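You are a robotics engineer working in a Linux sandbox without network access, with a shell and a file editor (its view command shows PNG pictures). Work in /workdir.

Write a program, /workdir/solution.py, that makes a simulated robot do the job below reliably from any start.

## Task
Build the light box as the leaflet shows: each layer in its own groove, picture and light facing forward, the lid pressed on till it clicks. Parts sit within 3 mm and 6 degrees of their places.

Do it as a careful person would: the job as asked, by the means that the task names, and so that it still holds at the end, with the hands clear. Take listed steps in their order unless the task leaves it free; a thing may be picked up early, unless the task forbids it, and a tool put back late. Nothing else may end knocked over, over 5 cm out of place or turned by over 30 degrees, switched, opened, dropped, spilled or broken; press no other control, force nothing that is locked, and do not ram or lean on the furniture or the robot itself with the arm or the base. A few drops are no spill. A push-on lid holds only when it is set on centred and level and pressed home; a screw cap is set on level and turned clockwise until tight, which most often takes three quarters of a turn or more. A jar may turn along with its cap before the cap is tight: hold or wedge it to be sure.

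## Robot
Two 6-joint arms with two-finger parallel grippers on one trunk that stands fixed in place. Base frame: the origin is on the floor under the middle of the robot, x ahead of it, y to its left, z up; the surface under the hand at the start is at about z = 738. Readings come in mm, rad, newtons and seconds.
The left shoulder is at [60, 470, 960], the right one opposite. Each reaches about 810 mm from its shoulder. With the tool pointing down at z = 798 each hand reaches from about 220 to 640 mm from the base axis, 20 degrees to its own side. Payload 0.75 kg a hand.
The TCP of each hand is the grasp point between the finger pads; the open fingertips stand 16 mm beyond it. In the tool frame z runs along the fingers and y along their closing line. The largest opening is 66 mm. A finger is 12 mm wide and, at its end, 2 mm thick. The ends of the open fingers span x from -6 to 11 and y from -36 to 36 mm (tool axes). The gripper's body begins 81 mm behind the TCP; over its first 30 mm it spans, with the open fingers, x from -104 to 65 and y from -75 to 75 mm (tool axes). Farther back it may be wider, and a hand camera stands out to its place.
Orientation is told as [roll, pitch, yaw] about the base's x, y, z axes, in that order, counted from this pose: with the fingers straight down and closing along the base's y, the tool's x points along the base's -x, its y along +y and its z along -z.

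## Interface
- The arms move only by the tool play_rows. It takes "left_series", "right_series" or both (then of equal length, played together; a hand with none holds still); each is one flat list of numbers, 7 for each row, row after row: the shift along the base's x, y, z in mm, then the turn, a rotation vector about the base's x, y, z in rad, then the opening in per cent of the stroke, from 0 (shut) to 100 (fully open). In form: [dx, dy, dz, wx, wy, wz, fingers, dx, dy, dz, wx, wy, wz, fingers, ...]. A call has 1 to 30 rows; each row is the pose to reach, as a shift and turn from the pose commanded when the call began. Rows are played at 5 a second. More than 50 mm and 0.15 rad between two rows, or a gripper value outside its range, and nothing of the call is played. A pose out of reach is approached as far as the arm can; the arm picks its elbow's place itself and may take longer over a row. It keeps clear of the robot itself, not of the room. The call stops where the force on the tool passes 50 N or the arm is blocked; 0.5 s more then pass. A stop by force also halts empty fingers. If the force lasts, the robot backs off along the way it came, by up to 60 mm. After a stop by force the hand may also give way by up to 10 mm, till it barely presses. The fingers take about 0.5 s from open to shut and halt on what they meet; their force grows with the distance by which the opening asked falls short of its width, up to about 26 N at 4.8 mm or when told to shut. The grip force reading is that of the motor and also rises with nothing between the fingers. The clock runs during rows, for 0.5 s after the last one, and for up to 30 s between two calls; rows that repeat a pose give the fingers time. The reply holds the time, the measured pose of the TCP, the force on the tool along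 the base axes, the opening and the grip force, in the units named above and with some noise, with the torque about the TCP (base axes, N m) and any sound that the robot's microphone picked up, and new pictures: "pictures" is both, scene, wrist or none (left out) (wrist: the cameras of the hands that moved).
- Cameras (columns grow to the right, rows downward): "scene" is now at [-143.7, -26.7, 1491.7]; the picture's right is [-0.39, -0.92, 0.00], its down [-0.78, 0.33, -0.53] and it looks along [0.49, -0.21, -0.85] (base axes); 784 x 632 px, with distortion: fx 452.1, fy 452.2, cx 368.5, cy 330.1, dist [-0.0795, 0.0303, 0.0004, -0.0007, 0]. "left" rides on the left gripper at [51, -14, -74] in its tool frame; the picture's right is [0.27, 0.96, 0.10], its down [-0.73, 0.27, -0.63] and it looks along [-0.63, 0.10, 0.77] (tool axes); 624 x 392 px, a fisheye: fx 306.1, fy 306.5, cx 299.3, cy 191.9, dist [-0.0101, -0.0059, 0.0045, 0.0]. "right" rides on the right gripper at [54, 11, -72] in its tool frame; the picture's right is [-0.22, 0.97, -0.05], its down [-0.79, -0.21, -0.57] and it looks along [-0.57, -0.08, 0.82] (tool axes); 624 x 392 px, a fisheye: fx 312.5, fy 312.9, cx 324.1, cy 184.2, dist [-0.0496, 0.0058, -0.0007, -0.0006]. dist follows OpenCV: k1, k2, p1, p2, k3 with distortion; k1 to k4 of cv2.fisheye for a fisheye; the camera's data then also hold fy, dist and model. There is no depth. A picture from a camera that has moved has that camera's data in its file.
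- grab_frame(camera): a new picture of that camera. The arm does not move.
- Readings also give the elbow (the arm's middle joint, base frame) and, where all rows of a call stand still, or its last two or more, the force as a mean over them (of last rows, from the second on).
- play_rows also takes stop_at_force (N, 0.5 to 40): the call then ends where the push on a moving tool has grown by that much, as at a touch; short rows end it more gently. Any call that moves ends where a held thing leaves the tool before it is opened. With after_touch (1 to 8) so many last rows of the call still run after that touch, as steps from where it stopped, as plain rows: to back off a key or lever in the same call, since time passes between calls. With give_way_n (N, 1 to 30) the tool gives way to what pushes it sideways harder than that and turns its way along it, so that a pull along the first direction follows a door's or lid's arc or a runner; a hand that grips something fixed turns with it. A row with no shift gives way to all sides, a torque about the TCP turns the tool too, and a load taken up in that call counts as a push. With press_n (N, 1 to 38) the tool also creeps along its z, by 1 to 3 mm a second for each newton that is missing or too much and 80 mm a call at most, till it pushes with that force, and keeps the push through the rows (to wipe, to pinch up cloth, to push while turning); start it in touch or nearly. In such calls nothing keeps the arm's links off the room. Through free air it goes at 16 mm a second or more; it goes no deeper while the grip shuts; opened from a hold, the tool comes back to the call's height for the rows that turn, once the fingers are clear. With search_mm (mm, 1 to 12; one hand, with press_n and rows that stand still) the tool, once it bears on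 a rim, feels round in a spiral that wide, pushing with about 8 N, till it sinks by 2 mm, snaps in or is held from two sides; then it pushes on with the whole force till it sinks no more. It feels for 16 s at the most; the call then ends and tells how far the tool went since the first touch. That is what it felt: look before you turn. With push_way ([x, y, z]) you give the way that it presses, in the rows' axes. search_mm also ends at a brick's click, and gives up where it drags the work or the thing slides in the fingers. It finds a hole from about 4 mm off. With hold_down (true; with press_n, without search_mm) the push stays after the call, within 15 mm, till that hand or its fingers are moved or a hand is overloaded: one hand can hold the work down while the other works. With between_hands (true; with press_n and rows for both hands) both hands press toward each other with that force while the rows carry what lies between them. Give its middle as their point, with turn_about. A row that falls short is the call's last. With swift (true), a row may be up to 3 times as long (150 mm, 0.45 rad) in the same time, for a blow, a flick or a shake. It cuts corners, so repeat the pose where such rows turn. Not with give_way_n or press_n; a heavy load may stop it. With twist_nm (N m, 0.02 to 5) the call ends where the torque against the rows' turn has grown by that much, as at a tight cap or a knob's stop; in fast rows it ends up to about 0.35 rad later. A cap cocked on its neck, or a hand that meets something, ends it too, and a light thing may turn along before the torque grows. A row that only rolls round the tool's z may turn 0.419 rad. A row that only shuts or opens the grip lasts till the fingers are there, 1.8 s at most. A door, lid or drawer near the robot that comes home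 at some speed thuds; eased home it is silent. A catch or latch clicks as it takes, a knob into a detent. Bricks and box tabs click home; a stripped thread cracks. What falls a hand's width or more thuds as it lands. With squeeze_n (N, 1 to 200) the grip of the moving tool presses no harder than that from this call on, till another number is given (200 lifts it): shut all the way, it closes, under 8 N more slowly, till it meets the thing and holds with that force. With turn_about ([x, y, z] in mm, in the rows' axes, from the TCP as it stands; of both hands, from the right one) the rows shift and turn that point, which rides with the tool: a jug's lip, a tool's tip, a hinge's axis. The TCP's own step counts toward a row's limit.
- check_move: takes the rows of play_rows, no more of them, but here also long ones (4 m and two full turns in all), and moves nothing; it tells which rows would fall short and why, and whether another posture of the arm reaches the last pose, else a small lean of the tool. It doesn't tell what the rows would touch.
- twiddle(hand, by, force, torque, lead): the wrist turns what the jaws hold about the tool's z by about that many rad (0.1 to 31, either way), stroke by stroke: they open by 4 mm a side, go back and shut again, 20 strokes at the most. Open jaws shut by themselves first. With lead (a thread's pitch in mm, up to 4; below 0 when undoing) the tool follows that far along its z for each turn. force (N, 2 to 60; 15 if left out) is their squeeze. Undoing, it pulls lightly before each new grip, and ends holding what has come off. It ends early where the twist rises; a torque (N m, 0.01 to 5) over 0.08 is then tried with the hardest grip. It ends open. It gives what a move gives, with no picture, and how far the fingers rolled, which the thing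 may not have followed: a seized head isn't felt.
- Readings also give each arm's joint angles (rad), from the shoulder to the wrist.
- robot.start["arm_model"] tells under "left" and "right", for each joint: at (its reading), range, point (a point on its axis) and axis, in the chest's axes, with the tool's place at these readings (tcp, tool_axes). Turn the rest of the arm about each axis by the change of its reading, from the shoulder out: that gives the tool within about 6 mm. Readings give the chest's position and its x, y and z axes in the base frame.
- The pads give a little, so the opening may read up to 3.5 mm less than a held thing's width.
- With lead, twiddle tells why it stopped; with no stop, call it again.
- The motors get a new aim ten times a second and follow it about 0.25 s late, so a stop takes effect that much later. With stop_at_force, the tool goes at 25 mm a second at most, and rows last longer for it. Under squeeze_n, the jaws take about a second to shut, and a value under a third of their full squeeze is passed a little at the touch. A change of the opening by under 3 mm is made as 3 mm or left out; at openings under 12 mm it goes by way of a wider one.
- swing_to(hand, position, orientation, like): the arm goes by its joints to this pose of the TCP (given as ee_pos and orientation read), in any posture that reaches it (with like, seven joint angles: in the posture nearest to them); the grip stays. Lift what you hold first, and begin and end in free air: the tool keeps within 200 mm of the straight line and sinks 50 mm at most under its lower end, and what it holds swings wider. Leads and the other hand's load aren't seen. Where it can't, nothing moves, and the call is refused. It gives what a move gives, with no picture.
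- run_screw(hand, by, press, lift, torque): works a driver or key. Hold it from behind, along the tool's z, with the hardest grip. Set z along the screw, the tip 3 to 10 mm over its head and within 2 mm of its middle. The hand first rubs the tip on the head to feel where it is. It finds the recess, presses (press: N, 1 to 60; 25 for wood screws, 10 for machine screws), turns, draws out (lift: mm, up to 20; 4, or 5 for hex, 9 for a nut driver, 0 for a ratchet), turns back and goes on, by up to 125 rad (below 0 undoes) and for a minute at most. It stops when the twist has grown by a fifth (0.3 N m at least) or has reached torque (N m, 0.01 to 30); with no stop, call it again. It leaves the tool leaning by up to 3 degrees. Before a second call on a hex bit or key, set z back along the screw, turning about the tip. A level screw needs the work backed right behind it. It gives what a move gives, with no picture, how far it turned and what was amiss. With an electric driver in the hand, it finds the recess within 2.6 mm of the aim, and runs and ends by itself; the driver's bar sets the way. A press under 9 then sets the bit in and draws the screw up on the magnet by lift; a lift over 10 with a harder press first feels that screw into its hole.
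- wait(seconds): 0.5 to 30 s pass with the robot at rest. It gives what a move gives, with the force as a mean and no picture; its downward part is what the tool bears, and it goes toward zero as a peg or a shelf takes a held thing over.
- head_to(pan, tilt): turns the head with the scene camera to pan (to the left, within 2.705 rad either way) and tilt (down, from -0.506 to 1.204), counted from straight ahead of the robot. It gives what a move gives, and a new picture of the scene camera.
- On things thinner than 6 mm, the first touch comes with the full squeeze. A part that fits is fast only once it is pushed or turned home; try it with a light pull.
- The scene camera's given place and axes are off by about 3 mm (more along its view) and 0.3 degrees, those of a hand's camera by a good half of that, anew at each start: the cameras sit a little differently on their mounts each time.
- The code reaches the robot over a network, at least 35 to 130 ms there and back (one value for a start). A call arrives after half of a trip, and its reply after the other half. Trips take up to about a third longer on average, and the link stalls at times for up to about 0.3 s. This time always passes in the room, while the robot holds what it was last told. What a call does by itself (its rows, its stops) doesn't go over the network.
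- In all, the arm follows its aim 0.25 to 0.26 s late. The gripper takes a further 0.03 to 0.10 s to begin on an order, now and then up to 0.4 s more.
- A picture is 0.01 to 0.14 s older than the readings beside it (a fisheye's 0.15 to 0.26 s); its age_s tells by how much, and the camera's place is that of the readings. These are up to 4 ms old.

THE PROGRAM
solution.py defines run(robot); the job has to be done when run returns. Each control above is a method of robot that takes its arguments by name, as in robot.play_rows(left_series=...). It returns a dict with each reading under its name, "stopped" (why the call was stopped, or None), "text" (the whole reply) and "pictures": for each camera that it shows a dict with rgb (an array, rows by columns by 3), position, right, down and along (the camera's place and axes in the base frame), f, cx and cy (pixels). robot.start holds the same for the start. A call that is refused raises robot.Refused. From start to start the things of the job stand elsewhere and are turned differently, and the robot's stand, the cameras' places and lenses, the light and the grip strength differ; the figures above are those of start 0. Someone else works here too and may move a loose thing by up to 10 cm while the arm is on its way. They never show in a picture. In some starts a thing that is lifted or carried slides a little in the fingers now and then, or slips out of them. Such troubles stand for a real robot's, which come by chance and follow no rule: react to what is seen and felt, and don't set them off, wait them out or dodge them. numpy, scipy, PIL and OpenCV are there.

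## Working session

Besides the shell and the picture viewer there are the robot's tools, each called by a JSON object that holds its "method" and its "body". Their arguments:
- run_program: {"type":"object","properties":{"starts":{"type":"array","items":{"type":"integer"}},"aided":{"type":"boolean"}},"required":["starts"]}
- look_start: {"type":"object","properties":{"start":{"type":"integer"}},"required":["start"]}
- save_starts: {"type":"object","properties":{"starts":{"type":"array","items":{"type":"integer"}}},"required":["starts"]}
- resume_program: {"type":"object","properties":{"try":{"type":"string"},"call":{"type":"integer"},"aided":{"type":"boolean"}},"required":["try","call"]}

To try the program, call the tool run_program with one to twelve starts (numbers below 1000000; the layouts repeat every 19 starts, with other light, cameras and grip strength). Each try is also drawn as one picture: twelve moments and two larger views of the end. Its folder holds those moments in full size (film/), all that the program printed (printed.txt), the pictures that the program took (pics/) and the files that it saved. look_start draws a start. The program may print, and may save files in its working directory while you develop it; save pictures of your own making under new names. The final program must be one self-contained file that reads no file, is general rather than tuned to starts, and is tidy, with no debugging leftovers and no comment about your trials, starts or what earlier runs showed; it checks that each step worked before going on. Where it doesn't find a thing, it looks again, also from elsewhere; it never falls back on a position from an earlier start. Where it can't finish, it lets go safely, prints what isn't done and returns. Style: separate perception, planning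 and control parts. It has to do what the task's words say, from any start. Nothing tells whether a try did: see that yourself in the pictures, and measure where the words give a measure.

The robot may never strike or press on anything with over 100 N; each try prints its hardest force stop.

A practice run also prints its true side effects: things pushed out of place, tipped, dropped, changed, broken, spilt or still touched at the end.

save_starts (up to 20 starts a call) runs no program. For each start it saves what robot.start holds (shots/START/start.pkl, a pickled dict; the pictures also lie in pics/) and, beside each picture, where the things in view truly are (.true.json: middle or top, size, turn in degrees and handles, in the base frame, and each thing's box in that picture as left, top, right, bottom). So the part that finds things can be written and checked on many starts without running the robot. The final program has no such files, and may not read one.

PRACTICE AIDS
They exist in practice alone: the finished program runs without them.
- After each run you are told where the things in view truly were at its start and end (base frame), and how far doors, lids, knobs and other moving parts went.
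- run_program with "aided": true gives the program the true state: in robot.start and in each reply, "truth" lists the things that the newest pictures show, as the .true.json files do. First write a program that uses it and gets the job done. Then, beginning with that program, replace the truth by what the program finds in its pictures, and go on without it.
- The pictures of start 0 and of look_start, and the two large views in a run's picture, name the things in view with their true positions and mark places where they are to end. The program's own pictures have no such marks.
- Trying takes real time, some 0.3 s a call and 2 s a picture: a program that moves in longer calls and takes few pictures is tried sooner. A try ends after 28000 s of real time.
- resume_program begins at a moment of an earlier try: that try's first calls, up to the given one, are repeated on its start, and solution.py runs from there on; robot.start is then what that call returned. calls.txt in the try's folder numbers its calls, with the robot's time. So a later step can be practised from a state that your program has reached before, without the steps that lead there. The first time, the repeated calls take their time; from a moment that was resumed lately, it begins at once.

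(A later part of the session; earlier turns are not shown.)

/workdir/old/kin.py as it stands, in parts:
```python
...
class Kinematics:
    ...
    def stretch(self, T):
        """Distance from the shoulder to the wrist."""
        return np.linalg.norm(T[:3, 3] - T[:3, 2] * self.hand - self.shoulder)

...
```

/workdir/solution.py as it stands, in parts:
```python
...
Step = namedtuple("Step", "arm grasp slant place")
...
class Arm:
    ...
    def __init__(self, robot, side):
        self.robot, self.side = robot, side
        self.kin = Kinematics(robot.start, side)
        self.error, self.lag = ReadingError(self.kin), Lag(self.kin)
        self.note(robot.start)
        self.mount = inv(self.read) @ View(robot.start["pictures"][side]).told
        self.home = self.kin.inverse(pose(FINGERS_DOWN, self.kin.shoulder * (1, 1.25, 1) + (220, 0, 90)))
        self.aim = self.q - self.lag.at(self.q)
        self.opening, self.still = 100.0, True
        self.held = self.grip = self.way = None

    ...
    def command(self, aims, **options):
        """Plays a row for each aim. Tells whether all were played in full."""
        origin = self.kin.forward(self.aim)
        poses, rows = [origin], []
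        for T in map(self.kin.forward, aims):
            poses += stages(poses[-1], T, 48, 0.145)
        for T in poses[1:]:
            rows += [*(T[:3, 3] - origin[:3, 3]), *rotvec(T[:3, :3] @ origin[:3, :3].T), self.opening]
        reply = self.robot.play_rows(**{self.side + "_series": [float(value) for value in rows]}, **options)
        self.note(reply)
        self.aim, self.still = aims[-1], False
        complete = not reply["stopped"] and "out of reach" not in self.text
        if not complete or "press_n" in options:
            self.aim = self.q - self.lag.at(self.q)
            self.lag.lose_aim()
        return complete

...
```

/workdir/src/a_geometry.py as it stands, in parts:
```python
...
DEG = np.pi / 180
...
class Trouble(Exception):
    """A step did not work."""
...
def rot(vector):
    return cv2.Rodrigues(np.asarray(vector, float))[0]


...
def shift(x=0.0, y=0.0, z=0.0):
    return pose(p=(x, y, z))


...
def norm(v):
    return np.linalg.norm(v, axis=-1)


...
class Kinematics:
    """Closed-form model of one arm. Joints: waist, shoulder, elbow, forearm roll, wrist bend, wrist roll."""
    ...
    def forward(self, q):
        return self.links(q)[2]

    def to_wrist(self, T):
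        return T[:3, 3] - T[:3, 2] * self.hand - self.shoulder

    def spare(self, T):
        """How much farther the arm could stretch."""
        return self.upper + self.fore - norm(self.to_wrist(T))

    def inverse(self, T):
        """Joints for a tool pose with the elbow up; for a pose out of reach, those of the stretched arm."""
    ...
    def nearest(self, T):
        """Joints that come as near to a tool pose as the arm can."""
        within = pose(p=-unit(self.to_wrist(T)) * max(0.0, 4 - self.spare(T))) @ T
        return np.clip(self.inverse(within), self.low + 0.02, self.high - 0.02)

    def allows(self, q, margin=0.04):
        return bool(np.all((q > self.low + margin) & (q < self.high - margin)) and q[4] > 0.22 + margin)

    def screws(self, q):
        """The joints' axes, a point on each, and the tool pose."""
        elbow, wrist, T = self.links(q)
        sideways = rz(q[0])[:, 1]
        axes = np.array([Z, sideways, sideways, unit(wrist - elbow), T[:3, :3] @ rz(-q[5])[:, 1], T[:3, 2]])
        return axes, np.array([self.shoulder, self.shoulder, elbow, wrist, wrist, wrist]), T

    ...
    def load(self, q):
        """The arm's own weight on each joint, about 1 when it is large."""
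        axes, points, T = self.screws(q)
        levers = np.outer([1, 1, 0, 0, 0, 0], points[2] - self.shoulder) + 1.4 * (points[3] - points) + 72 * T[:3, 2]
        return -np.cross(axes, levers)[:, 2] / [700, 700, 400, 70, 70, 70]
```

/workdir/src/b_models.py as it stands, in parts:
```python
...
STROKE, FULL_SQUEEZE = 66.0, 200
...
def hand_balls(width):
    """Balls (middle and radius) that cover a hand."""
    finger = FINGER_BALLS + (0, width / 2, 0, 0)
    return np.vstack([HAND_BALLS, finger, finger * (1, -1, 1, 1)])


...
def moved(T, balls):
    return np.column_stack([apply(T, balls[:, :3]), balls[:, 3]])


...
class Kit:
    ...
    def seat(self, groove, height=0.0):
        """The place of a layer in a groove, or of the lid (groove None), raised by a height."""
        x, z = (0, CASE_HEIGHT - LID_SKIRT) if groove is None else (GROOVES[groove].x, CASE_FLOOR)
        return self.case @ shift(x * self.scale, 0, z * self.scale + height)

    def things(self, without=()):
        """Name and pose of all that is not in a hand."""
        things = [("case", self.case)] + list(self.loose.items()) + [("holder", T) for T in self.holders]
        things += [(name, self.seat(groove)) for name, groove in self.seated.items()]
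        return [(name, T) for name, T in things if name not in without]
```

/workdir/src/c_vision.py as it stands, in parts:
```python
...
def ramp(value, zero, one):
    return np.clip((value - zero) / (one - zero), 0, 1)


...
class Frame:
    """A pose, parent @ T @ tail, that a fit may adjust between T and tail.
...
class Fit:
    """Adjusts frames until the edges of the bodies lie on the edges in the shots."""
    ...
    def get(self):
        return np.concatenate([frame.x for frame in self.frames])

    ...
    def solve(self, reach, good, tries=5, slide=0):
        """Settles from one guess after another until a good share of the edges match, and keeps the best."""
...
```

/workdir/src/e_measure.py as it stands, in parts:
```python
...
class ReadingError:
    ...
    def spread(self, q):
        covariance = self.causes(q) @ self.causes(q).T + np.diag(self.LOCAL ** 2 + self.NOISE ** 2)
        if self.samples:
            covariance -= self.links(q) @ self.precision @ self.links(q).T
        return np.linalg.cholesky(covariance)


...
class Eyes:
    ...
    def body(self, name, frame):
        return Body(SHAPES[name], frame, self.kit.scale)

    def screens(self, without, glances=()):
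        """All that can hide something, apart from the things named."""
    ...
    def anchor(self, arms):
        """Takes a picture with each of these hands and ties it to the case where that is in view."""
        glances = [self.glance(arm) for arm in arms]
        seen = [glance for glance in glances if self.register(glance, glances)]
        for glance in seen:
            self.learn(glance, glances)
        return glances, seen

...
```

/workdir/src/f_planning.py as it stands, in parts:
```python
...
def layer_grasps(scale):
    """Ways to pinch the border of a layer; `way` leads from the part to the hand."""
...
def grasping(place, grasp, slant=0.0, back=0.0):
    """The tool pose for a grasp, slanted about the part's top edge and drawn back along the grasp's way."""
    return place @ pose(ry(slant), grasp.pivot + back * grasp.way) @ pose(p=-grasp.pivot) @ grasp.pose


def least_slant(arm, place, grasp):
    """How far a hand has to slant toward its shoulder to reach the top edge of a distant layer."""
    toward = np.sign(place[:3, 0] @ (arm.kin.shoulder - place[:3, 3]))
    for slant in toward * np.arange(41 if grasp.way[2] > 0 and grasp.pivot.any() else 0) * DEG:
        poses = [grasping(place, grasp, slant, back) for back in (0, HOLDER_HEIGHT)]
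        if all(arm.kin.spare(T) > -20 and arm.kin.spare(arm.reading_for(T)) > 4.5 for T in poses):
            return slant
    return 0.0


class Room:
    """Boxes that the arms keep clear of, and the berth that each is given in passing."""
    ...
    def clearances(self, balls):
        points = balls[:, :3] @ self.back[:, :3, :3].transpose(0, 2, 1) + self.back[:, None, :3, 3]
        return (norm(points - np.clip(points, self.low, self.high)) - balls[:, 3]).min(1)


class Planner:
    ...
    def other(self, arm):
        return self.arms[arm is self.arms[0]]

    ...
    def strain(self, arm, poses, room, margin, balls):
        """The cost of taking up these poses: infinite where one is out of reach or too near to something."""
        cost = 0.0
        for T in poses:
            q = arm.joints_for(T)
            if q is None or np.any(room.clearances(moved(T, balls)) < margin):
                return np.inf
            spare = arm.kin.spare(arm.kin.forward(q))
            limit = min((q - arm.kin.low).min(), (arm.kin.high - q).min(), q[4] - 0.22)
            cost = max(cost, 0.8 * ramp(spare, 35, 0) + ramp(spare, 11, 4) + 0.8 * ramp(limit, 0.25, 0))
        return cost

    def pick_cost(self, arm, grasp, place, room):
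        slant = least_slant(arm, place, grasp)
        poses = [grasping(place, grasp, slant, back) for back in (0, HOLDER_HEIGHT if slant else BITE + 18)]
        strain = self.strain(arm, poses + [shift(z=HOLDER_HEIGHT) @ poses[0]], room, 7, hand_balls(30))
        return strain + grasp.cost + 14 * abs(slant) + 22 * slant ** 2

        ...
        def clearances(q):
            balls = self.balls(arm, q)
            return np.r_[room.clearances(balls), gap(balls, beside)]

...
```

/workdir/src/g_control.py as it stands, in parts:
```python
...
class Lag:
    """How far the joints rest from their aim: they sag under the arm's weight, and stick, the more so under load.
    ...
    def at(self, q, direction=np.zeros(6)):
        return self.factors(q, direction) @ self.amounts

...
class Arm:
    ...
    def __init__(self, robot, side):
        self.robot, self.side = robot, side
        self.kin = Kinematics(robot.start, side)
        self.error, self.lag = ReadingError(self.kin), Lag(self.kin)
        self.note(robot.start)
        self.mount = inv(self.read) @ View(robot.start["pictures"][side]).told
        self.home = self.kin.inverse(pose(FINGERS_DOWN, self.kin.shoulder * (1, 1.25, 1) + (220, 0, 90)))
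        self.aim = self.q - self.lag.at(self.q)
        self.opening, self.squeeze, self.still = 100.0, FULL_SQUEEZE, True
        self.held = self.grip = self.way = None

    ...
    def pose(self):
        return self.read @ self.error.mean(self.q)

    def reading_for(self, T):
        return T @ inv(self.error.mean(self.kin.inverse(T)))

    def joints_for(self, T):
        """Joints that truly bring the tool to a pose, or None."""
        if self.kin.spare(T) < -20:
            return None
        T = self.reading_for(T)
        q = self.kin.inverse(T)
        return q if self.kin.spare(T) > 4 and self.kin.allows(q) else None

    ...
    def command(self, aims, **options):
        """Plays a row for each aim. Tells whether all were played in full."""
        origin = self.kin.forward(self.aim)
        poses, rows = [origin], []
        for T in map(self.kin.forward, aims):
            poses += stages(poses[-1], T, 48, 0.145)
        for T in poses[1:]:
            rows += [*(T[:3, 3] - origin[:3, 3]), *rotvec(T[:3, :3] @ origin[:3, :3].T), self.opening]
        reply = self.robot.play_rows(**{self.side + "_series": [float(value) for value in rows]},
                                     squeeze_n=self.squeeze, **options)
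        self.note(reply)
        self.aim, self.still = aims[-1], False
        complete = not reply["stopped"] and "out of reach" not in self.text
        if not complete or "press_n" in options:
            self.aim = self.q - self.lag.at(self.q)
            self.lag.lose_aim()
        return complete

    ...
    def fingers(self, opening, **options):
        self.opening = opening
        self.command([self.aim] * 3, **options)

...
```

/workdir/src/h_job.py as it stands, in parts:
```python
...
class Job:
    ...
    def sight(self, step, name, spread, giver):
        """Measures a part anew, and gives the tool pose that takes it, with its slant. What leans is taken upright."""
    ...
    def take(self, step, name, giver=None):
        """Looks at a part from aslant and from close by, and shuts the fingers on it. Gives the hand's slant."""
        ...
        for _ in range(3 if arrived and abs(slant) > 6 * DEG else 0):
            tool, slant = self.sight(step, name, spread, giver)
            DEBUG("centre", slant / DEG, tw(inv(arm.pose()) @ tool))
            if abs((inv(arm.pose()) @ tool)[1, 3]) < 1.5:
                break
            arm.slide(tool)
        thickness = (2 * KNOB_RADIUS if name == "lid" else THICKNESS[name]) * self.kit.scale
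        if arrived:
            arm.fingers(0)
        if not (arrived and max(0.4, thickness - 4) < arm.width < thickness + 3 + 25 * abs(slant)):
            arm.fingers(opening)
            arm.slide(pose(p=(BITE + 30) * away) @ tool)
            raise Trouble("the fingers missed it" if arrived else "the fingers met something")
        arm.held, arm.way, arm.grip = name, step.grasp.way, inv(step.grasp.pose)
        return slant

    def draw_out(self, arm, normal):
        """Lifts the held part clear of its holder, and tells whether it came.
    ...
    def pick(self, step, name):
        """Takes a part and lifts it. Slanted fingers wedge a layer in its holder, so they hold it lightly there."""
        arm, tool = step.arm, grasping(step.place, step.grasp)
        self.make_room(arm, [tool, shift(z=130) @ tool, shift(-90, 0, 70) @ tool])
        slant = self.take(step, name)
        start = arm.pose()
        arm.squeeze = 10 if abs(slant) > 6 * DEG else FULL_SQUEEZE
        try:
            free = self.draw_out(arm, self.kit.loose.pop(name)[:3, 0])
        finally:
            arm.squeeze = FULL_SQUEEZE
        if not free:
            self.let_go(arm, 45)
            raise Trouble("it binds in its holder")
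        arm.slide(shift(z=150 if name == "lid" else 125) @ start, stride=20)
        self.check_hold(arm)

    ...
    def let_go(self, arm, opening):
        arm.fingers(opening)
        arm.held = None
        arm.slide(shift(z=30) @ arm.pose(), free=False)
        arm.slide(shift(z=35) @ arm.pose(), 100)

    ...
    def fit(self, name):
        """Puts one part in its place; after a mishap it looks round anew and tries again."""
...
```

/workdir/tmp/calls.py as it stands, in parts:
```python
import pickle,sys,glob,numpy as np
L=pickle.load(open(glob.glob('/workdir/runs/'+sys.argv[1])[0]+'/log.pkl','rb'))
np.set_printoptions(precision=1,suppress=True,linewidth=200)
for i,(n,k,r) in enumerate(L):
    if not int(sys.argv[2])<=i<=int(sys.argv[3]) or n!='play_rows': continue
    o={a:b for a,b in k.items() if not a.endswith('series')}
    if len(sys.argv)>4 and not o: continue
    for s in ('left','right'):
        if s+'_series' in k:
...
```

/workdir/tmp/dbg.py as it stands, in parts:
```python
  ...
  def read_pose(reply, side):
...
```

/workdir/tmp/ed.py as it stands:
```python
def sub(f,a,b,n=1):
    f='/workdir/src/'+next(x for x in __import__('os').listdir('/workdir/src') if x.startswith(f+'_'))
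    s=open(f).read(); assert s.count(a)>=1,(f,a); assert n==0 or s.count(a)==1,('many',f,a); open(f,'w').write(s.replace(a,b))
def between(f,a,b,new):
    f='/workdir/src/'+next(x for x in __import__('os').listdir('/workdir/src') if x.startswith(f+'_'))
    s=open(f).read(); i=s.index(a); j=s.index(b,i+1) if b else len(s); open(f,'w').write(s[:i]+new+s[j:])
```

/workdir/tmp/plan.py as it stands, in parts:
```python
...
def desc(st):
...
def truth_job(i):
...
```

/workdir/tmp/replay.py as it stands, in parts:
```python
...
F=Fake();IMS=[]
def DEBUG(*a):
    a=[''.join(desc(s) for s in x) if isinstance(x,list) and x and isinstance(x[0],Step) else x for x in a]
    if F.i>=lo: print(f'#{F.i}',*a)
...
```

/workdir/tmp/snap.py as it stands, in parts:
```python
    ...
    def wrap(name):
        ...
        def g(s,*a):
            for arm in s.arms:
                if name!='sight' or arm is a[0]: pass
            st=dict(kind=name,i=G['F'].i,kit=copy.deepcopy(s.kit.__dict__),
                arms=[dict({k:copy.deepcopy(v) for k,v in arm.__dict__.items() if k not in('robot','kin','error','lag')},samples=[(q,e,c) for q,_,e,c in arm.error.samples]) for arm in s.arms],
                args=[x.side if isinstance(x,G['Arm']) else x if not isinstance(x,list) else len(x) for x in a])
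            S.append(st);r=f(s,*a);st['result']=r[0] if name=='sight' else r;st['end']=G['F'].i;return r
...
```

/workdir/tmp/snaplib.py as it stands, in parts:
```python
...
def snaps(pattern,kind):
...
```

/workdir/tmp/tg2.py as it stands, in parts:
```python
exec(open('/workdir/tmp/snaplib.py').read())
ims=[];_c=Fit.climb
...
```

```bash
cd /workdir && python3 - <<'E'
exec(open('/workdir/tmp/ed.py').read())
sub('g','''[float(value) for value in rows]},
                                     squeeze_n=self.squeeze, **options)''','''[float(value) for value in rows]}, **options)''')
sub('g','''self.opening, self.squeeze, self.still = 100.0, FULL_SQUEEZE, True''','''self.opening, self.still = 100.0, True''')
sub('h','''        arm.squeeze = 10 if abs(slant) > 6 * DEG else FULL_SQUEEZE
        try:
            free = self.draw_out(arm, self.kit.loose.pop(name)[:3, 0])
        finally:
            arm.squeeze = FULL_SQUEEZE
        if not free:
            self.let_go(arm, 45)
            raise Trouble("it binds in its holder")
''','''        if wedged:
            arm.fingers(0, squeeze_n=10)
        if not self.draw_out(arm, self.kit.loose.pop(name)[:3, 0]):
            self.let_go(arm, 45)
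            raise Trouble("it binds in its holder")
        if wedged:
            arm.fingers(0, squeeze_n=FULL_SQUEEZE)
''')
sub('h','''        slant = self.take(step, name)
''','''        wedged = abs(self.take(step, name)) > 6 * DEG
''')
sub('h','''            arm.fingers(0)
''','''            arm.fingers(0, squeeze_n=FULL_SQUEEZE)
''')
E
cat > tmp/why.py <<'E'
exec(open('tmp/plan.py').read().split("if __name__")[0])
i,n=int(sys.argv[1]),sys.argv[2];j=truth_job(i);k=j.kit;room=Room(k,j.arms,[n]);names=[t[0] for t in k.things([n])]+['board','b1','b2','b3','plate']+['base']*6
for a in j.arms:
  for g in layer_grasps(k.scale):
    if g.way[2]<0 or abs(g.pose[1,3])<40: continue
    P=k.loose[n];s=least_slant(a,P,g);T=grasping(P,g,s)
    if a.kin.spare(T)<0 or abs(s)>float(sys.argv[3])*DEG: continue
    q=a.kin.inverse(T);b=moved(T,hand_balls(30));c=room.clearances(b);w=np.argmin([room.clearances(x[None]).min() for x in b])
    print(desc(Step(a,g,P)),g.way,q[3:],a.kin.allows(q),f'{c.min():.0f}',names[c.argmin()],hand_balls(30)[w],f'{j.plan.pick_cost(a,g,P,room):.1f}')
E
python3 tmp/why.py 3 panel 13
```

```text
R(y48 z89 l40v s13) [0. 0. 1.] [ 0.52  0.93 -1.19] False 10 case [ 46.   0. -86.  22.] inf
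R(y48 z89 l40^ s13) [0. 0. 1.] [0.52 0.93 1.95] False 2 case [ -80.    0. -108.   28.] inf
R(y48 z88 l48v s8) [0. 0. 1.] [ 0.75  0.95 -1.31] False 10 case [ 46.   0. -86.  22.] inf
R(y48 z88 l48^ s8) [0. 0. 1.] [0.75 0.95 1.84] False 5 case [ -80.    0. -108.   28.] inf
R(y48 z86 l56v s3) [0. 0. 1.] [ 0.95  0.98 -1.39] False 7 case [   0.   50. -103.   28.] inf
R(y48 z86 l56^ s3) [0. 0. 1.] [0.95 0.98 1.75] False 7 case [   0.  -50. -103.   28.] inf
R(y60 z94 l40v s10) [0. 0. 1.] [ 0.56  0.98 -1.19] True 14 case [ 46.   0. -86.  22.] 7.7
R(y60 z94 l40^ s10) [0. 0. 1.] [0.56 0.98 1.95] True 6 case [ -80.    0. -108.   28.] inf
R(y60 z93 l48v s5) [0. 0. 1.] [ 0.77  0.99 -1.3 ] False 11 case [ 46.   0. -86.  22.] inf
R(y60 z93 l48^ s5) [0. 0. 1.] [0.77 0.99 1.84] False 5 case [ -80.    0. -108.   28.] inf
R(y60 z92 l54v s1) [0. 0. 1.] [ 0.92  1.02 -1.35] False 12 case [ 46.   0. -86.  22.] inf
R(y60 z92 l54^ s1) [0. 0. 1.] [0.92 1.02 1.79] False 6 case [ -80.    0. -108.   28.] inf
R(y60 z90 l59v) [0. 0. 1.] [ 1.06  0.99 -1.46] False 9 case [   0.   50. -103.   28.] inf
R(y60 z90 l59^) [0. 0. 1.] [1.06 0.99 1.68] False 6 case [ -80.    0. -108.   28.] inf
R(y60 z89 l64v) [0. 0. 1.] [ 1.2   0.97 -1.59] False -1 case [   0.   50. -103.   28.] inf
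R(y60 z89 l64^) [0. 0. 1.] [1.2  0.97 1.55] False -1 case [   0.  -50. -103.   28.] inf
R(y58 z49 l55^) [0. 1. 0.] [ 0.96  1.01 -1.38] False -27 case [   0.   50. -103.   28.] inf
R(y58 z49 l55v) [0. 1. 0.] [0.96 1.01 1.76] False -27 case [   0.  -50. -103.   28.] inf
R(y60 z49 l72^) [0. 1. 0.] [ 1.43  0.98 -1.8 ] False -28 case [   0.   50. -103.   28.] inf
R(y60 z49 l72v) [0. 1. 0.] [1.43 0.98 1.34] False -28 case [   0.  -50. -103.   28.] inf
R(y61 z49 l90^) [0. 1. 0.] [ 1.77  1.1  -1.99] False -28 case [   0.   50. -103.   28.] inf
R(y61 z49 l90v) [0. 1. 0.] [1.77 1.1  1.15] False -28 case [   0.  -50. -103.   28.] inf
R(y58 z79 l55^) [0. 1. 0.] [ 0.94  1.02 -1.35] False 3 case [   0.   50. -103.   28.] inf
R(y58 z79 l55v) [0. 1. 0.] [0.94 1.02 1.79] False 3 case [   0.  -50. -103.   28.] inf
R(y60 z79 l72^) [0. 1. 0.] [ 1.42  0.98 -1.78] False -24 case [   0.   50. -103.   28.] inf
R(y60 z79 l72v) [0. 1. 0.] [1.42 0.98 1.36] False -24 case [   0.  -50. -103.   28.] inf
R(y61 z79 l90^) [0. 1. 0.] [ 1.79  1.11 -2.03] False -28 case [   0.   50. -103.   28.] inf
R(y61 z79 l90v) [0. 1. 0.] [1.79 1.11 1.11] False -28 case [   0.  -50. -103.   28.] inf
```

```bash
cd /workdir && python3 - <<'E'
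exec(open('/workdir/tmp/ed.py').read())
sub('a','''        """How much farther the arm could stretch."""
        return self.upper + self.fore - norm(self.to_wrist(T))
''','''        """How much farther the arm could stretch; the shoulder's stop keeps the elbow bent when the wrist is low."""
        w = self.to_wrist(T)
        bend = np.clip(np.arctan2(norm(w[:2]), w[2]) - self.crank - self.high[1] + 0.015, 0.1, 1.3)
        return self.upper * np.cos(bend) + np.sqrt(self.fore ** 2 - (self.upper * np.sin(bend)) ** 2) - norm(w)
''')
sub('a','''max(0.0, 4 - self.spare(T))) @ T
        return np.clip(self.inverse(within), self.low + 0.02, self.high - 0.02)''','''max(0.0, -self.spare(T))) @ T
        return np.clip(self.inverse(within), self.low + 0.012, self.high - 0.012)''')
sub('a','''        return bool(np.all((q > self.low + margin) & (q < self.high - margin)) and q[4] > 0.22 + margin)''','''        margins = margin * np.array([1, 0, 1, 1, 1, 1])
        return bool(np.all((q > self.low + margins) & (q < self.high - margins)) and q[4] > 0.22 + margin)''')
sub('g','self.kin.spare(T) > 4 and','self.kin.spare(T) > 0 and')
sub('f','arm.reading_for(T)) > 4.5','arm.reading_for(T)) > 0.5')
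sub('f','0.8 * ramp(spare, 35, 0) + ramp(spare, 11, 4)','0.8 * ramp(spare, 30, 0) + ramp(spare, 7, 0)')
E
python3 tmp/plan.py 2 3 8 13 14 16 18 | cut -c1-190; python3 tmp/why.py 13 hill 28
```

```text
2 pa:L(y0 z96 l30^) ni:R(y-25 z95 l-40^)L(y25 z96 l30^) hi:R(y-48 z95 l-40^ s-6)L(y0 z96 l30^) fi:L(y0 z96 l30^) st:L(y0 z96 l30^) pa:L(y25 z95 l40^) lid l 15 1
3 pa:R(y60 z92 l54v s3)L(y-30 z9 l-135^)R(y0 z91 l-30^) ni:R(y0 z91 l-30^) hi:R(y0 z91 l-30^) fi:R(y0 z91 l-30^) st:R(y-25 z86 l-56^) pa:R(y0 z91 l-30^) lid r 15 1
8 pa:L(y0 z93 l-30^)R(y-30 z9 l-135^)L(y25 z88 l56^) ni:R(y-25 z88 l-56^) hi:R(y-25 z89 l-48^) fi:L(y25 z89 l48^) st:L(y25 z89 l48^) pa:R(y-25 z91 l-40^) lid r 37 2
13 pa:L(y0 z99 l-30^)R(y-30 z9 l-135^)L(y25 z94 l56^) ni:R(y-25 z99 l-30^)L(y25 z94 l56^) hi:R(y-48 z100 l-20^ s-27)L(y25 z94 l56^) fi:L(y25 z95 l48^) st:L(y25 z95 l48^) pa:L(y48 z94 l56^) l
14 pa:L(y0 z93 l-30^)R(y-30 z9 l-135^)L(y25 z91 l40^) ni:R(y-25 z88 l-56^) hi:R(y-25 z89 l-48^ s-3) fi:L(y0 z91 l40^) st:L(y0 z91 l40^) pa:R(y0 z89 l-48^) lid l 28 2
16 pa:L(y-48 z93 l-40^ s4)R(y0 z95 l30^)L(y-30 z9 l-135^)R(y-25 z92 l-48^) ni:R(y0 z92 l-48^) hi:R(y0 z93 l-40^) fi:R(y0 z93 l-40^) st:L(y25 z93 l40^)R(y-25 z95 l-30^) pa:R(y0 z95 l-30^) lid
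18 pa:L(y0 z92 l-30^)R(y-30 z9 l-135^)L(y25 z87 l56^) ni:R(y0 z89 l-48^) hi:R(y0 z90 l-40^ s-5) fi:R(y-25 z90 l-40^) st:L(y25 z89 l48^) pa:R(y0 z92 l-30^) lid r 28 2
R(y-48 z100 l-10^ s-28) [0. 0. 1.] [0.09 1.01 1.69] True 34 night [  0. -32. -55.  26.] 14.6
R(y-48 z100 l-10v s-28) [0. 0. 1.] [ 0.09  1.01 -1.45] True 34 night [  0.  32. -55.  26.] 14.7
R(y-48 z100 l-20^ s-27) [0. 0. 1.] [0.33 1.04 1.53] True 33 night [   0.  -50. -103.   28.] 14.0
R(y-48 z100 l-20v s-27) [0. 0. 1.] [ 0.33  1.04 -1.62] True 33 night [   0.   50. -103.   28.] 14.4
R(y-48 z99 l-30^ s-28) [0. 0. 1.] [0.57 1.04 1.34] True 26 night [   0.  -50. -103.   28.] 14.5
R(y-48 z99 l-30v s-28) [0. 0. 1.] [ 0.57  1.04 -1.8 ] True 26 night [   0.   50. -103.   28.] 15.0
```

```bash
cd /workdir && cat tmp/rows.py | head -30; grep -v 'force on the tool changed' runs/014_start20/notes.txt | tail -12 | cut -c1-170; head -8 runs/014_start28/notes.txt | cut -c1-150; python3 tmp/calls.py '014_start28' 34 42;  python3 tmp/calls.py '014_start20' 310 324
```

```text
import pickle,numpy as np,sys,glob
np.set_printoptions(precision=1,suppress=True,linewidth=200)
L=pickle.load(open(glob.glob('/workdir/runs/'+sys.argv[1])[0]+'/log.pkl','rb'))
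for i in range(int(sys.argv[2]),int(sys.argv[3])+1):
    n,k,r=L[i]
    for s in('left','right'):
        if s+'_series' in k:
            R=np.reshape(k[s+'_series'],(-1,7));print(i,s[0],r['time'],r[s+'_ee_pos'],'F',r[s+'_wrist_force'],'w',r[s+'_grip_width']);print((R[:,:6]*[1,1,1,1e3,1e3,1e3]).T)
    if len(sys.argv)>4:
        for o in r.get('truth') or []:
            if sys.argv[4] in o['name']: print(i,o['name'],o['centre'],o['yaw'],o.get('tilt'))
#279 miss 85 [ 0.1  0.1 -0.  -0.2  0.5  0.2]
#280 release [ 0.1  0.1 -0.  -0.3  0.7 24. ]
#286 seated pane [-0.2 -0.3  0.  -0.1  0.3  0.8]
#286 plan lid R(y0 z32 l0^)
#298 drawn 0.7 [-0.1  1.3 12.3] [ 2.5  2.9 -9.1] 21.3
#299 drawn 0.7 [ 0.1  0.8 25.2] [ 7.  12.3 -8.3] 21.3
#312 miss 15 [-0.1  0.2  0.1 -0.4  0.2 -1.6]
#316 miss 2 [-0.1  0.2 -0.1  0.2  0.1  2.8]
#317 pressed 14 [ 3.3  4.7 17.1]
#318 play_rows heard: snap
#318 pressed 24 [ 1.2  1.1 27.7]
#324 seated lid [ 0.3  0.2  0.2  0.9 -0.7  0.6]
#26 survey 6
#26 plan panel L(y-61 z81 l-72^)R(y0 z94 l-10v)
#37 play_rows stopped in row 2 (left hand): the force on the tool changed by as much as was asked; the commanded pose now lies on the row's line, as f
#38 play_rows stopped in row 3 (left hand): the force on the tool changed by as much as was asked; the commanded pose now lies on the row's line, as f
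#41 TROUBLE panel the fingers met something
#49 plan panel L(y-61 z81 l-72^)R(y0 z94 l-10v)
#60 drawn 0.7 [-0.   0.2 11.9] [ 15.2  -2.3 -10.7] 4.8
#61 drawn 0.7 [ 0.7 -0.2 24.4] [14.1 -3.3 -9.7] 4.8
35 l 3 d [ -0.1 -26.8  18.9] o42 p [547.8 206.7 822.5] F [ 14.1  -1.  -10.1] w 28.0 
37 l 8 d [ -0.8 -32.  -18.7] o42 p [548.2 204.1 823.7] F [-0.1 -1.   0.3] w 28.0 10.0 STOP
38 l 7 d [ -0.4 -30.2 -11.2] o42 p [547.  202.5 819.6] F [-1.1 -0.6 -1.9] w 28.0 14.0 STOP
39 l 3 d [0. 0. 0.] o42 p [546.9 202.5 819.6] F [-0.6 -0.9 -1.3] w 28.0 
40 l 2 d [-0.6 23.3 10.3] o42 p [546.7 226.7 820.5] F [14.2 -3.4 -9.4] w 28.0 
42 l 26 d [-274.9  360.9  208.6] o100 p [ 278.9  587.1 1049.1] F [8.9 4.2 3.1] w 65.9 
313 r 3 d [ -0.1  -0.1 -12.8] o0 p [506.6 -76.4 895.3] F [2.4 2.5 8.9] w 21.3 10.76654982479755 
317 r 10 d [0. 0. 0.] o0 p [508.7 -76.5 892.1] F [ 3.3  4.7 17.1] w 21.3 14 [0, 0, -1] 
318 r 10 d [0. 0. 0.] o0 p [513.3 -76.5 892.1] F [ 1.2  1.1 27.7] w 21.3 24 [0, 0, -1] 
319 r 3 d [0. 0. 0.] o75 p [509.6 -69.4 886. ] F [ 1.6  2.7 16.6] w 48.6 
320 r 3 d [-0.   3.4 39.1] o75 p [505.4 -71.9 885.9] F [ 6.9  7.1 -0.6] w 48.9 
321 r 3 d [-5.5 -1.5  4.6] o100 p [497.5 -76.2 886.6] F [-7.6 -8.4 -4.4] w 66.0 
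```

```bash
cd /workdir && python3 tmp/calls.py '014_start20' 322 331; python3 tmp/calls.py '014_start70' 361 372;  python3 tmp/calls.py '014_start26' 322 330; python3 tmp/calls.py '014_start25' 310 316; python3 - <<'E'
import pickle
L=pickle.load(open('/workdir/runs/014_start20/log.pkl','rb'))
print(L[318][2]['text'][-700:]);print([k for k in L[318][2]])
E
```

```text
325 l 27 d [  8.1 531.8  69.1] o100 p [ 359.1  585.6 1017.2] F [-0.8 -0.7 -9.4] w 65.7 
326 l 11 d [-79.5   1.5  29.9] o100 p [ 280.1  587.5 1050.2] F [ 2.4  0.3 -7.1] w 65.7 
328 r 27 d [-156.6 -492.8  114.4] o100 p [ 347.5 -567.  1015.4] F [12.5 -3.2  2.4] w 66.0 
329 r 6 d [-74.5 -20.2   3.3] o100 p [ 271.9 -588.1 1021. ] F [10.2 -5.5  3.1] w 66.0 
362 l 10 d [0. 0. 0.] o0 p [582.9  22.1 888.6] F [ 7.6 -3.5 16.5] w 22.5 14 [0, 0, -1] 
363 l 10 d [0. 0. 0.] o0 p [586.7  18.5 887.1] F [ 2.6  0.1 25. ] w 22.5 24 [0, 0, -1] 
364 l 3 d [0. 0. 0.] o75 p [593.3  23.8 887.1] F [ 1.   3.8 18.7] w 49.0 
365 l 3 d [ 5.5  4.2 50.4] o75 p [586.5  26.7 887.7] F [-1.9  1.9  0.6] w 49.3 
366 l 3 d [-7.   3.2  4.9] o100 p [580.1  31.6 888.2] F [ 3.9 -0.8  0.5] w 65.9 
370 l 27 d [-303.1  561.5  103.4] o100 p [ 278.4  589.6 1006.2] F [10.9  4.   2.5] w 66.1 
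371 l 1 d [-0.2  2.7 -2.6] o100 p [ 275.2  591.8 1006. ] F [2.4 0.1 1.7] w 66.1 
323 r 10 d [0. 0. 0.] o0 p [ 448.8 -194.1  890.1] F [ 8.7  5.5 18.2] w 21.3 14 [0, 0, -1] 
324 r 3 d [0. 0. 0.] o75 p [ 450.  -194.   888.2] F [4.6 1.8 8.8] w 48.9 
325 r 3 d [ 1.8  1.3 40.8] o75 p [ 445.1 -194.   899. ] F [-1.2 -1.  -8.9] w 49.4 
326 r 3 d [-3.8 -3.  15.9] o100 p [ 442.2 -195.9  915.1] F [-0.5 -1.  -8. ] w 65.9 
330 l 27 d [ 69.  607.5  73.5] o100 p [ 394.3  565.6 1024.5] F [ 8.5 -1.5 -0.9] w 65.9 
310 r 10 d [0. 0. 0.] o0 p [ 439.4 -110.3  887.6] F [ 4.   6.  17.3] w 21.0 14 [0, 0, -1] 
311 r 10 d [0. 0. 0.] o0 p [ 439.4 -110.3  884. ] F [ 0.4  2.9 26.7] w 21.3 24 [0, 0, -1] 
312 r 3 d [0. 0. 0.] o75 p [ 444.7 -106.8  883.3] F [10.5 11.2 21.1] w 48.4 
313 r 3 d [ 6.3  3.  42.3] o75 p [ 439.6 -109.3  886.6] F [-6.4 -9.3 -5.7] w 49.3 
314 r 3 d [-5.5 -2.9  8. ] o100 p [ 434.4 -113.6  890.5] F [-4.5 -5.3 -7.3] w 66.1 
h: 65.7
left_grasp_force: 0.1
left_joint angles: [1.218, 0.377, 0.0, 2.143, -2.281, 1.061, -0.476]
left_elbow: [116.8, 314.0, 1217.1]
right_ee_pos: [513.3, -76.5, 892.1]
right_orientation: [0.044, 0.548, -3.116]
right_wrist_force: [1.2, 1.1, 27.7]
right_mean force: [1.0, 2.4, 24.39]
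right_wrist_torque: [-0.42, 0.4, -0.32]
right_grip_width: 21.3
right_grasp_force: 21.7
right_joint angles: [0.852, 0.719, 0.0, 1.136, -0.515, 0.991, -2.082]
right_elbow: [219.9, -287.9, 1147.2]
right joints allow a turn about the tool's z of: [5.061, -0.873]
chest position: [-0.6, -0.1, 960.0]
chest axes: [[1.0, 0.0, 0.0007], [0.0, 1.0, 0.0002], [-0.0007, -0.0002, 1.0]]
head pan, tilt: [-0.134, 0.902]
heard: snap
['stopped', 'text', 'time', 'left_ee_pos', 'left_orientation', 'left_wrist_force', 'left_mean force', 'left_wrist_torque', 'left_grip_width', 'left_grasp_force', 'left_joint angles', 'left_elbow', 'right_ee_pos', 'right_orientation', 'right_wrist_force', 'right_mean force', 'right_wrist_torque', 'right_grip_width', 'right_grasp_force', 'right_joint angles', 'right_elbow', "right joints allow a turn about the tool's z of", 'chest position', 'chest axes', 'head pan, tilt', 'heard', 'truth', 'pictures']
```

```bash
cd /workdir && cat > tmp/kfit.py <<'E'
exec(open('/workdir/tmp/dbg.py').read())
for rn in sorted(glob.glob('runs/014_*'))[:8]:
  L=pickle.load(open(rn+'/log.pkl','rb'))
  for side in('left','right'):
    k=Kinematics(L[0][2],side);D=[]
    def state(r):
        q=k.inverse(read_pose(r,side));ax,pt,T=k.screws(q)
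        return q,np.cross(ax,T[:3,3]-pt)@np.array(r[side+'_wrist_force'])/1e3+ax@np.array(r[side+'_wrist_torque'])
    prev=L[0][2];ok=False
    for n,kw,r in L[1:]:
        if side+'_ee_pos' not in r: continue
        if side+'_series' in kw:
            good=not r['stopped'] and 'press_n' not in kw and 'out of reach' not in r['text']
            row=np.reshape(kw[side+'_series'],(-1,7))[-1]
            if good and ok and norm(row[:3])<45:
                q0,t0=state(prev);q1,t1=state(r);a0=q0-Lag(k).at(q0)-t0/np.array([300,265,230,80,40,10]);T=k.forward(a0)
                a1=k.inverse(pose(rot(row[3:6])@T[:3,:3],T[:3,3]+row[:3]));D.append([(a1-a0)-(q1-q0),t0-t1])
            ok=good
        prev=r
    D=np.array(D)
    if len(D)>20:
        c=(D[:,0]*D[:,1]).sum(0)/(D[:,1]**2).sum(0);print(rn[-2:],side[0],len(D),'mrad/Nm',(c*1e3).round(1),'res',((D[:,0]-c*D[:,1]).std(0)*1e3).round(1),'tau',D[:,1].std(0))
E
python3 tmp/kfit.py
```

```text
20 r 59 mrad/Nm [-0.9  3.5  1.6 -9.1  0.7 35.8] res [ 9.3 13.3 12.7 26.8 10.  30.8] tau [1.31 2.92 3.72 0.56 2.54 0.04]
22 r 78 mrad/Nm [ 0.2  6.8  0.7  5.   1.4 59.4] res [ 6.3 14.8 13.8 12.   9.3 14. ] tau [3.05 4.08 3.26 0.43 4.14 0.22]
23 l 28 mrad/Nm [ -2.4   3.3   3.6 -17.8  -1.9 -92. ] res [ 9.2 11.2 12.6 20.  15.7 25.5] tau [0.88 2.57 2.96 0.52 1.65 0.05]
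23 r 44 mrad/Nm [-0.3  3.   2.3 -6.8 -1.  11.4] res [ 6.5 22.9 21.1 10.2 26.9 10.7] tau [2.45 2.87 3.89 0.65 3.4  0.06]
25 r 56 mrad/Nm [ -0.    3.3   1.9  -6.    0.7 -56.4] res [10.6 15.2 30.1 28.  39.8 29.9] tau [0.77 3.16 4.07 0.47 1.78 0.05]
26 r 71 mrad/Nm [ 0.1  4.1  2.9 -9.9 -1.9 14.5] res [ 7.5 14.2 24.8 26.9 34.8 27.5] tau [0.88 2.41 3.21 0.45 1.46 0.07]
28 r 58 mrad/Nm [-1.   3.3  2.2 -4.4 -1.3 79.5] res [ 5.8 20.  30.8 15.  38.3 15.3] tau [0.86 2.04 3.07 0.41 1.98 0.05]
29 r 68 mrad/Nm [ -1.4   3.2   3.1 -10.8  -3.2 -22.6] res [ 6.8 17.9 29.7 18.7 38.9 21.8] tau [0.9  2.84 3.61 0.49 1.67 0.05]
30 r 64 mrad/Nm [ 0.3  4.4  3.2 -7.8 -2.1 32.7] res [ 5.4 11.9 13.3 10.6 19.6 14. ] tau [0.68 2.29 2.54 0.41 1.39 0.06]
```

```bash
cd /workdir && cat > tmp/kfit.py <<'E'
exec(open('/workdir/tmp/dbg.py').read())
np.set_printoptions(precision=1)
A=[];B=[]
for rn in sorted(glob.glob('runs/014_*')):
    L=pickle.load(open(rn+'/log.pkl','rb'));P=[i for i,l in enumerate(L) if 'press_n' in l[1]]
    if not P: continue
    p=P[-1];side='left' if 'left_series' in L[p][1] else 'right';k=Kinematics(L[0][2],side);lag=Lag(k)
    mv=[l for l in L[p+1:] if side+'_series' in l[1]]
    if any(l[2]['stopped'] for l in mv): continue
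    qe=k.inverse(read_pose(mv[-1][2],side));qp=k.inverse(read_pose(mv[2][2],side))
    T=k.forward(qe-lag.at(qe,np.sign(qe-qp)))
    for l in mv[::-1]:
        row=np.reshape(l[1][side+'_series'],(-1,7))[-1];T=pose(rot(-row[3:6])@T[:3,:3],T[:3,3]-row[:3])
    r=L[p][2];q=k.inverse(read_pose(r,side));ax,pt,Tq=k.screws(q);F=np.array([0,0,L[p][1]['press_n']])
    tau=np.cross(ax,Tq[:3,3]+Tq[:3,2]*8-pt)@F/1e3;d=(q-lag.at(q)-k.inverse(T))*1e3
    print(rn[-2:],F[2],'lead',(T-Tq)[:3,3],'tau',tau,'d',d);A.append(tau);B.append(d)
A,B=np.array(A),np.array(B);print((A*B).sum(0)/((A*A).sum(0)+1e-6))
E
python3 tmp/kfit.py
```

```text
20 24 lead [ -6.4   0.4 -27.3] tau [  0.  -14.3  -8.5  -2.   -1.1   0. ] d [ -0.7 -61.3 -25.1 -28.   20.5   7.1]
23 24 lead [ -4.4  -1.  -30.1] tau [  0.  -15.5  -9.2   2.   -1.6   0. ] d [ -7.5 -74.6  -7.6  21.2   6.5  -0.4]
25 24 lead [  0.8   1.4 -16.9] tau [  0.  -12.5  -6.6  -1.4   0.5   0. ] d [  3.3 -52.9 -14.7 -12.   30.5  -5.7]
26 14 lead [-1.5  3.2 -5.3] tau [ 0.  -6.6 -3.5 -0.5  0.6  0. ] d [ -4.9 -35.2  -7.   -7.    8.1  -5. ]
28 24 lead [ -1.1   1.1 -18.4] tau [  0.  -13.5  -7.7  -1.2  -0.6   0. ] d [ -1.  -55.5 -16.4  -4.8  25.1  -6. ]
29 14 lead [-1.2  2.1 -4.9] tau [ 0.  -7.  -3.8 -0.7  0.3 -0. ] d [ -4.4 -29.7 -16.2  -2.2  16.1  -5.1]
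30 14 lead [ 2.6 -0.6 -5.8] tau [ 0.  -6.5 -3.4 -0.6  0.6  0. ] d [  3.2 -38.7  -2.8   1.6   9.2  -6. ]
31 14 lead [ 0.1  0.7 -4.7] tau [ 0.  -6.1 -3.3 -0.6  0.6  0. ] d [ -1.5 -27.2 -16.3  -0.1  19.1  -9.1]
34 14 lead [ 1.3  0.5 -3.7] tau [ 0.  -7.3 -3.8 -0.7  0.3  0. ] d [  3.8 -31.8  -9.   -9.   12.    4.3]
36 24 lead [ -0.1  -1.4 -12.6] tau [  0.  -10.5  -5.6  -0.9   1.    0. ] d [  2.3 -42.6 -19.7  -0.7  25.   -8.8]
70 24 lead [ -8.4   1.7 -32.2] tau [  0.  -16.8 -10.2  -0.6  -3.1  -0. ] d [  4.6 -72.   -9.4   0.3 -24.4  -6.7]
[ 0.   4.4  2.   9.2  6.1 -0. ]
```

```bash
cd /workdir && cat > tmp/moves.py <<'E'
"""moves.py RUNGLOB: loose things that moved while standing on the board"""
import sys,glob,pickle,numpy as np
for rn in sorted(glob.glob('/workdir/runs/'+sys.argv[1])):
    if not glob.glob(rn+'/log.pkl'): continue
    L=pickle.load(open(rn+'/log.pkl','rb'));last={};first={};out=[];gone=set()
    for i,l in enumerate(L):
        if l[0] not in('grab_frame','start','head_to'): continue
        for o in l[2].get('truth') or []:
            n=o['name'];c=np.array(o['centre']);first.setdefault(n,c)
            if c[2]>first[n][2]+6: gone.add(n)
            if n in last and n not in gone and np.linalg.norm(c-last[n][1])>float(sys.argv[2]): out.append(f"{n[:11]} {last[n][0]}-{i}:{np.round(c-last[n][1]).astype(int).tolist()}")
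            last[n]=i,c
    if out: print(rn[14:],*out[:8])
E
python3 tmp/moves.py '01[024]_*' 12
```

```text
(no output)
```

```bash
cd /workdir && python3 tmp/rows.py '014_start22' 0 177 panel | grep 'light panel' | awk '{k=$4$5$6; if(k!=p) print; p=k}' | awk 'NR%5==1' | cut -c1-60 | tr '\n' ';'; python3 tmp/moves.py '01[024]_*' 5
```

```text
0 light panel [621.0, 19.0, 800.0] 84.0 0;48 light panel [620.0, 27.0, 800.0] 84.0 3;54 light panel [616.0, 28.0, 800.0] 84.0 3;83 light panel [614.0, 31.0, 800.0] 84.0 3;90 light panel [613.0, 37.0, 800.0] 84.0 3;119 light panel [613.0, 37.0, 800.0] 84.0 3;126 light panel [610.0, 38.0, 800.0] 84.0 6;131 light panel [609.0, 45.0, 807.0] 84.0 6;136 light panel [614.0, 44.0, 800.0] 83.0 0;165 light panel [612.0, 51.0, 801.0] 84.0 4;171 light panel [612.0, 52.0, 804.0] 84.0 5;014_start22 fir tree la 41-66:[-7, -4, 0] light panel 41-66:[-4, 8, 0] hill layer 41-66:[-7, -4, 0] clear pane 41-66:[-4, -5, 0] night sky l 41-66:[-5, -5, 0] light box l 41-66:[-6, -5, 0] light box c 41-71:[-5, -4, 0] grey projec 41-71:[-6, -5, 0]
014_start70 clear pane 178-189:[8, 1, 0] light box c 361-368:[4, -4, 0] grey projec 361-368:[4, -4, 0]
```

```bash
cd /workdir && (python3 tmp/snap.py '014_start2*' > tmp/o1 2>&1 & python3 tmp/snap.py '014_start[37]*' > tmp/o2 2>&1; wait); cat tmp/o1 tmp/o2 | grep -v built | tr '\n' ';' | cut -c1-600
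cat > tmp/ti.py <<'E'
exec(open('/workdir/tmp/snaplib.py').read())
R={}
for rn,st,make,T in snaps(sys.argv[1],'inspect'):
    j,(name,seat)=make();e=j.eyes;gl,seen=e.anchor(e.arms)
    def tr(n,S):
        f=Frame(S,[0.7*DEG,0.3*DEG,0.3*DEG,0.5,0.7,3]);fit=Fit([g.shot for g in seen],[e.body(n,f)],[f],e.screens([n],gl));m=fit.solve(5,0.6,2);return m.share*100,m.count
    row=[len(seen),*tr(name,seat),max(tr(name,seat@shift(z=h))[0] for h in(12,20))]
    O=j.order+['lid'];k=O.index(name)+1
    R.setdefault(name,[]).append(row)
    if k<7: R.setdefault('no '+O[k],[]).append(tr(O[k],j.kit.seat(k if k<6 else None)))
for n,v in R.items(): v=np.array(v).round().astype(int);print(n,'min',v.min(0),'med',np.median(v,0),'max',v.max(0))
E
python3 tmp/ti.py '014_*'
```

```text
014_start20 0 27 331;014_start22 0 27 178;014_start23 0 27 314;014_start25 0 27 323;014_start26 0 27 335;014_start28 0 26 356;014_start29 0 27 343;014_start30 0 26 300;014_start31 0 27 327;014_start34 0 27 344;014_start36 0 27 311;014_start70 0 26 376;
```

```bash
cd /workdir && sed -i 's/^def DEBUG(\*a):$/def DEBUG(*a):\n    if F.i<lo: return/' tmp/replay.py && rm runs/014_*/snaps.pkl; export OMP_NUM_THREADS=1 OPENBLAS_NUM_THREADS=1; (python3 tmp/snap.py '014_start2*' > tmp/o1 2>&1 & python3 tmp/snap.py '014_start[37]*' > tmp/o2 2>&1; wait); cat tmp/o1 tmp/o2 | grep -v built | tr '\n' ';' | cut -c1-600; python3 tmp/ti.py '014_*'
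```

```text
014_start20 45 330 331;Not done: panel, night, hill, fir, stag, pane, lid (panel: it binds in its holder);014_start22 12 177 178;014_start23 43 313 314;014_start25 43 322 323;014_start26 45 334 335;014_start28 48 355 356;014_start29 48 342 343;014_start30 41 299 300;014_start31 45 326 327;014_start34 46 343 344;014_start36 42 310 311;014_start70 53 375 376;
panel min [  2  75 157  46] med [  2.  96. 212.  54.] max [  2  99 240  65]
no night min [20 81] med [ 27. 115.] max [ 34 140]
night min [ 2 62 89 48] med [  2.  74. 128.  53.] max [  2  88 168  58]
no hill min [  4 104] med [  4. 107.] max [ 12 164]
hill min [  2  60 156  36] med [  2.  80. 162.  43.] max [  2  86 179  51]
no fir min [  4 101] med [  5. 104.] max [  8 109]
fir min [  2  58 161  29] med [  2.  75. 169.  39.] max [  2  80 192  42]
no stag min [  6 100] med [  8. 103.] max [ 14 114]
stag min [  2  65 161  31] med [  2.  72. 184.  38.] max [  2  82 197  80]
no pane min [12 80] med [30. 97.] max [ 33 166]
pane min [  2  70 148  53] med [  2.  77. 168.  56.] max [  2  83 175  60]
no lid min [  9 295] med [ 17. 328.] max [ 21 345]
lid min [  1  57 124  26] med [  1.  77. 182.  30.] max [  1  82 193  44]
```

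```bash
cd /workdir && export OMP_NUM_THREADS=1 OPENBLAS_NUM_THREADS=1; cat > tmp/ts.py <<'E'
"""sight robustness: shares when right, and outcome when the prior is displaced"""
exec(open('/workdir/tmp/snaplib.py').read())
_s=Fit.solve
def solve(s,*a,**k): global M;M=_s(s,*a,**k);return M
Fit.solve=solve
R={};rs=np.random.default_rng(0);bad=[]
for rn,st,make,T in snaps(sys.argv[1],'sight'):
    j,(arm,name,place,spread)=make();kind=('hand' if spread[0]>2*DEG else 'far' if spread[3]>3 else 'near')
    try: P=j.eyes.sight(arm,name,place,spread)
    except Trouble: print('FAIL',rn,st['end'],name,kind,M);continue
    row=[M.share*100,M.count]
    if kind=='far':
        j,(arm,name,place,spread)=make();a=rs.choice([0,.5,1.57,-1.57,3.14,2.4]);d=rs.uniform(12,70)
        try:
            Q=j.eyes.sight(arm,name,place@shift(d*np.cos(a),d*np.sin(a)),spread);e=norm((Q-P)[:3,3])
            if e>5: bad.append(f'{name}:{a},{d:.0f}->e{e:.0f}/{M.share*100:.0f}')
        except Trouble: pass
    R.setdefault((kind,name),[]).append(row)
for n,v in sorted(R.items()): v=np.array(v).round().astype(int);print(*n,len(v),np.sort(v[:,0])[:3],np.median(v,0),v[:,1].min())
print(*bad)
E
python3 tmp/ts.py '014_*'
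```

```text
Traceback (most recent call last):
  File "/workdir/tmp/ts.py", line 8, in <module>
    j,(arm,name,place,spread)=make();kind=('hand' if spread[0]>2*DEG else 'far' if spread[3]>3 else 'near')
                                                     ~~~~~~^^^
TypeError: 'int' object is not subscriptable
```

```bash
cd /workdir && export OMP_NUM_THREADS=1 OPENBLAS_NUM_THREADS=1; sed -i 's/x if not isinstance(x,list) else len(x) for x in a/x for x in a/' tmp/snap.py; python3 - <<'E'
s=open('tmp/ts.py').read()
s=s.replace("kind=('hand' if spread[0]>2*DEG else 'far' if spread[3]>3 else 'near')","""hand=j.plan.other(arm).held;first=(rn,name,arm.side,hand)!=globals().get('PREV');PREV=rn,name,arm.side,hand
    kind='near' if not first else 'hand' if hand else 'far';SP=spread={'hand':[4*DEG,1.5*DEG,1.5*DEG,4,5,5],'far':[.5*DEG,1.5*DEG,2*DEG,4,4,1.5],'near':[.3*DEG,.7*DEG,.7*DEG,2,1,1]}[kind]""").replace("d*np.sin(a)),spread)","d*np.sin(a)),SP)")
open('tmp/ts.py','w').write(s)
E
python3 tmp/ts.py '014_*'
```

```text
far fir 11 [91 93 94] [ 98. 121.] 94
far hill 11 [88 92 94] [ 98. 121.] 106
far lid 11 [80 88 89] [ 91. 153.] 137
far night 11 [90 91 93] [98. 98.] 87
far pane 11 [75 80 84] [94. 83.] 69
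far panel 12 [82 82 83] [ 89. 140.] 66
far stag 11 [93 94 94] [ 97. 123.] 104
hand hill 1 [95] [ 95. 128.] 128
hand night 1 [91] [91. 99.] 99
hand panel 11 [61 82 82] [ 85. 151.] 123
near fir 11 [80 82 83] [ 92. 102.] 93
near hill 13 [80 83 84] [ 90. 102.] 59
near night 12 [73 75 78] [ 88.5 102. ] 62
near pane 11 [43 58 63] [ 69. 100.] 84
near panel 35 [56 68 69] [ 87. 102.] 31
near stag 11 [72 72 78] [80. 95.] 69
night:-1.57,14->e8/91 stag:-1.57,54->e57/56 lid:-1.57,59->e57/41 panel:2.4,12->e10/82 panel:1.57,14->e10/97 stag:0.0,37->e23/51 pane:2.4,35->e27/48 lid:3.14,20->e6/89 panel:-1.57,42->e41/43 hill:1.57,64->e60/46 fir:1.57,66->e67/43 pane:1.57,31->e14/91 panel:-1.57,35->e33/54 night:0.5,25->e10/89 stag:0.0,58->e53/46 pane:0.5,63->e81/41 lid:0.5,15->e5/90 panel:3.14,21->e14/89 night:1.57,38->e36/53 stag:-1.57,24->e16/71 lid:-1.57,29->e24/48 panel:-1.57,51->e48/40 hill:0.5,33->e18/44 fir:-1.57,48->e49/40 hill:-1.57,39->e39/44 stag:1.57,43->e44/47 pane:1.57,58->e52/44 night:2.4,19->e10/91 hill:1.57,40->e37/51 pane:3.14,27->e18/52 hill:0.0,48->e41/54 fir:-1.57,54->e45/60 stag:0.0,13->e5/94 pane:0.0,42->e22/47
```

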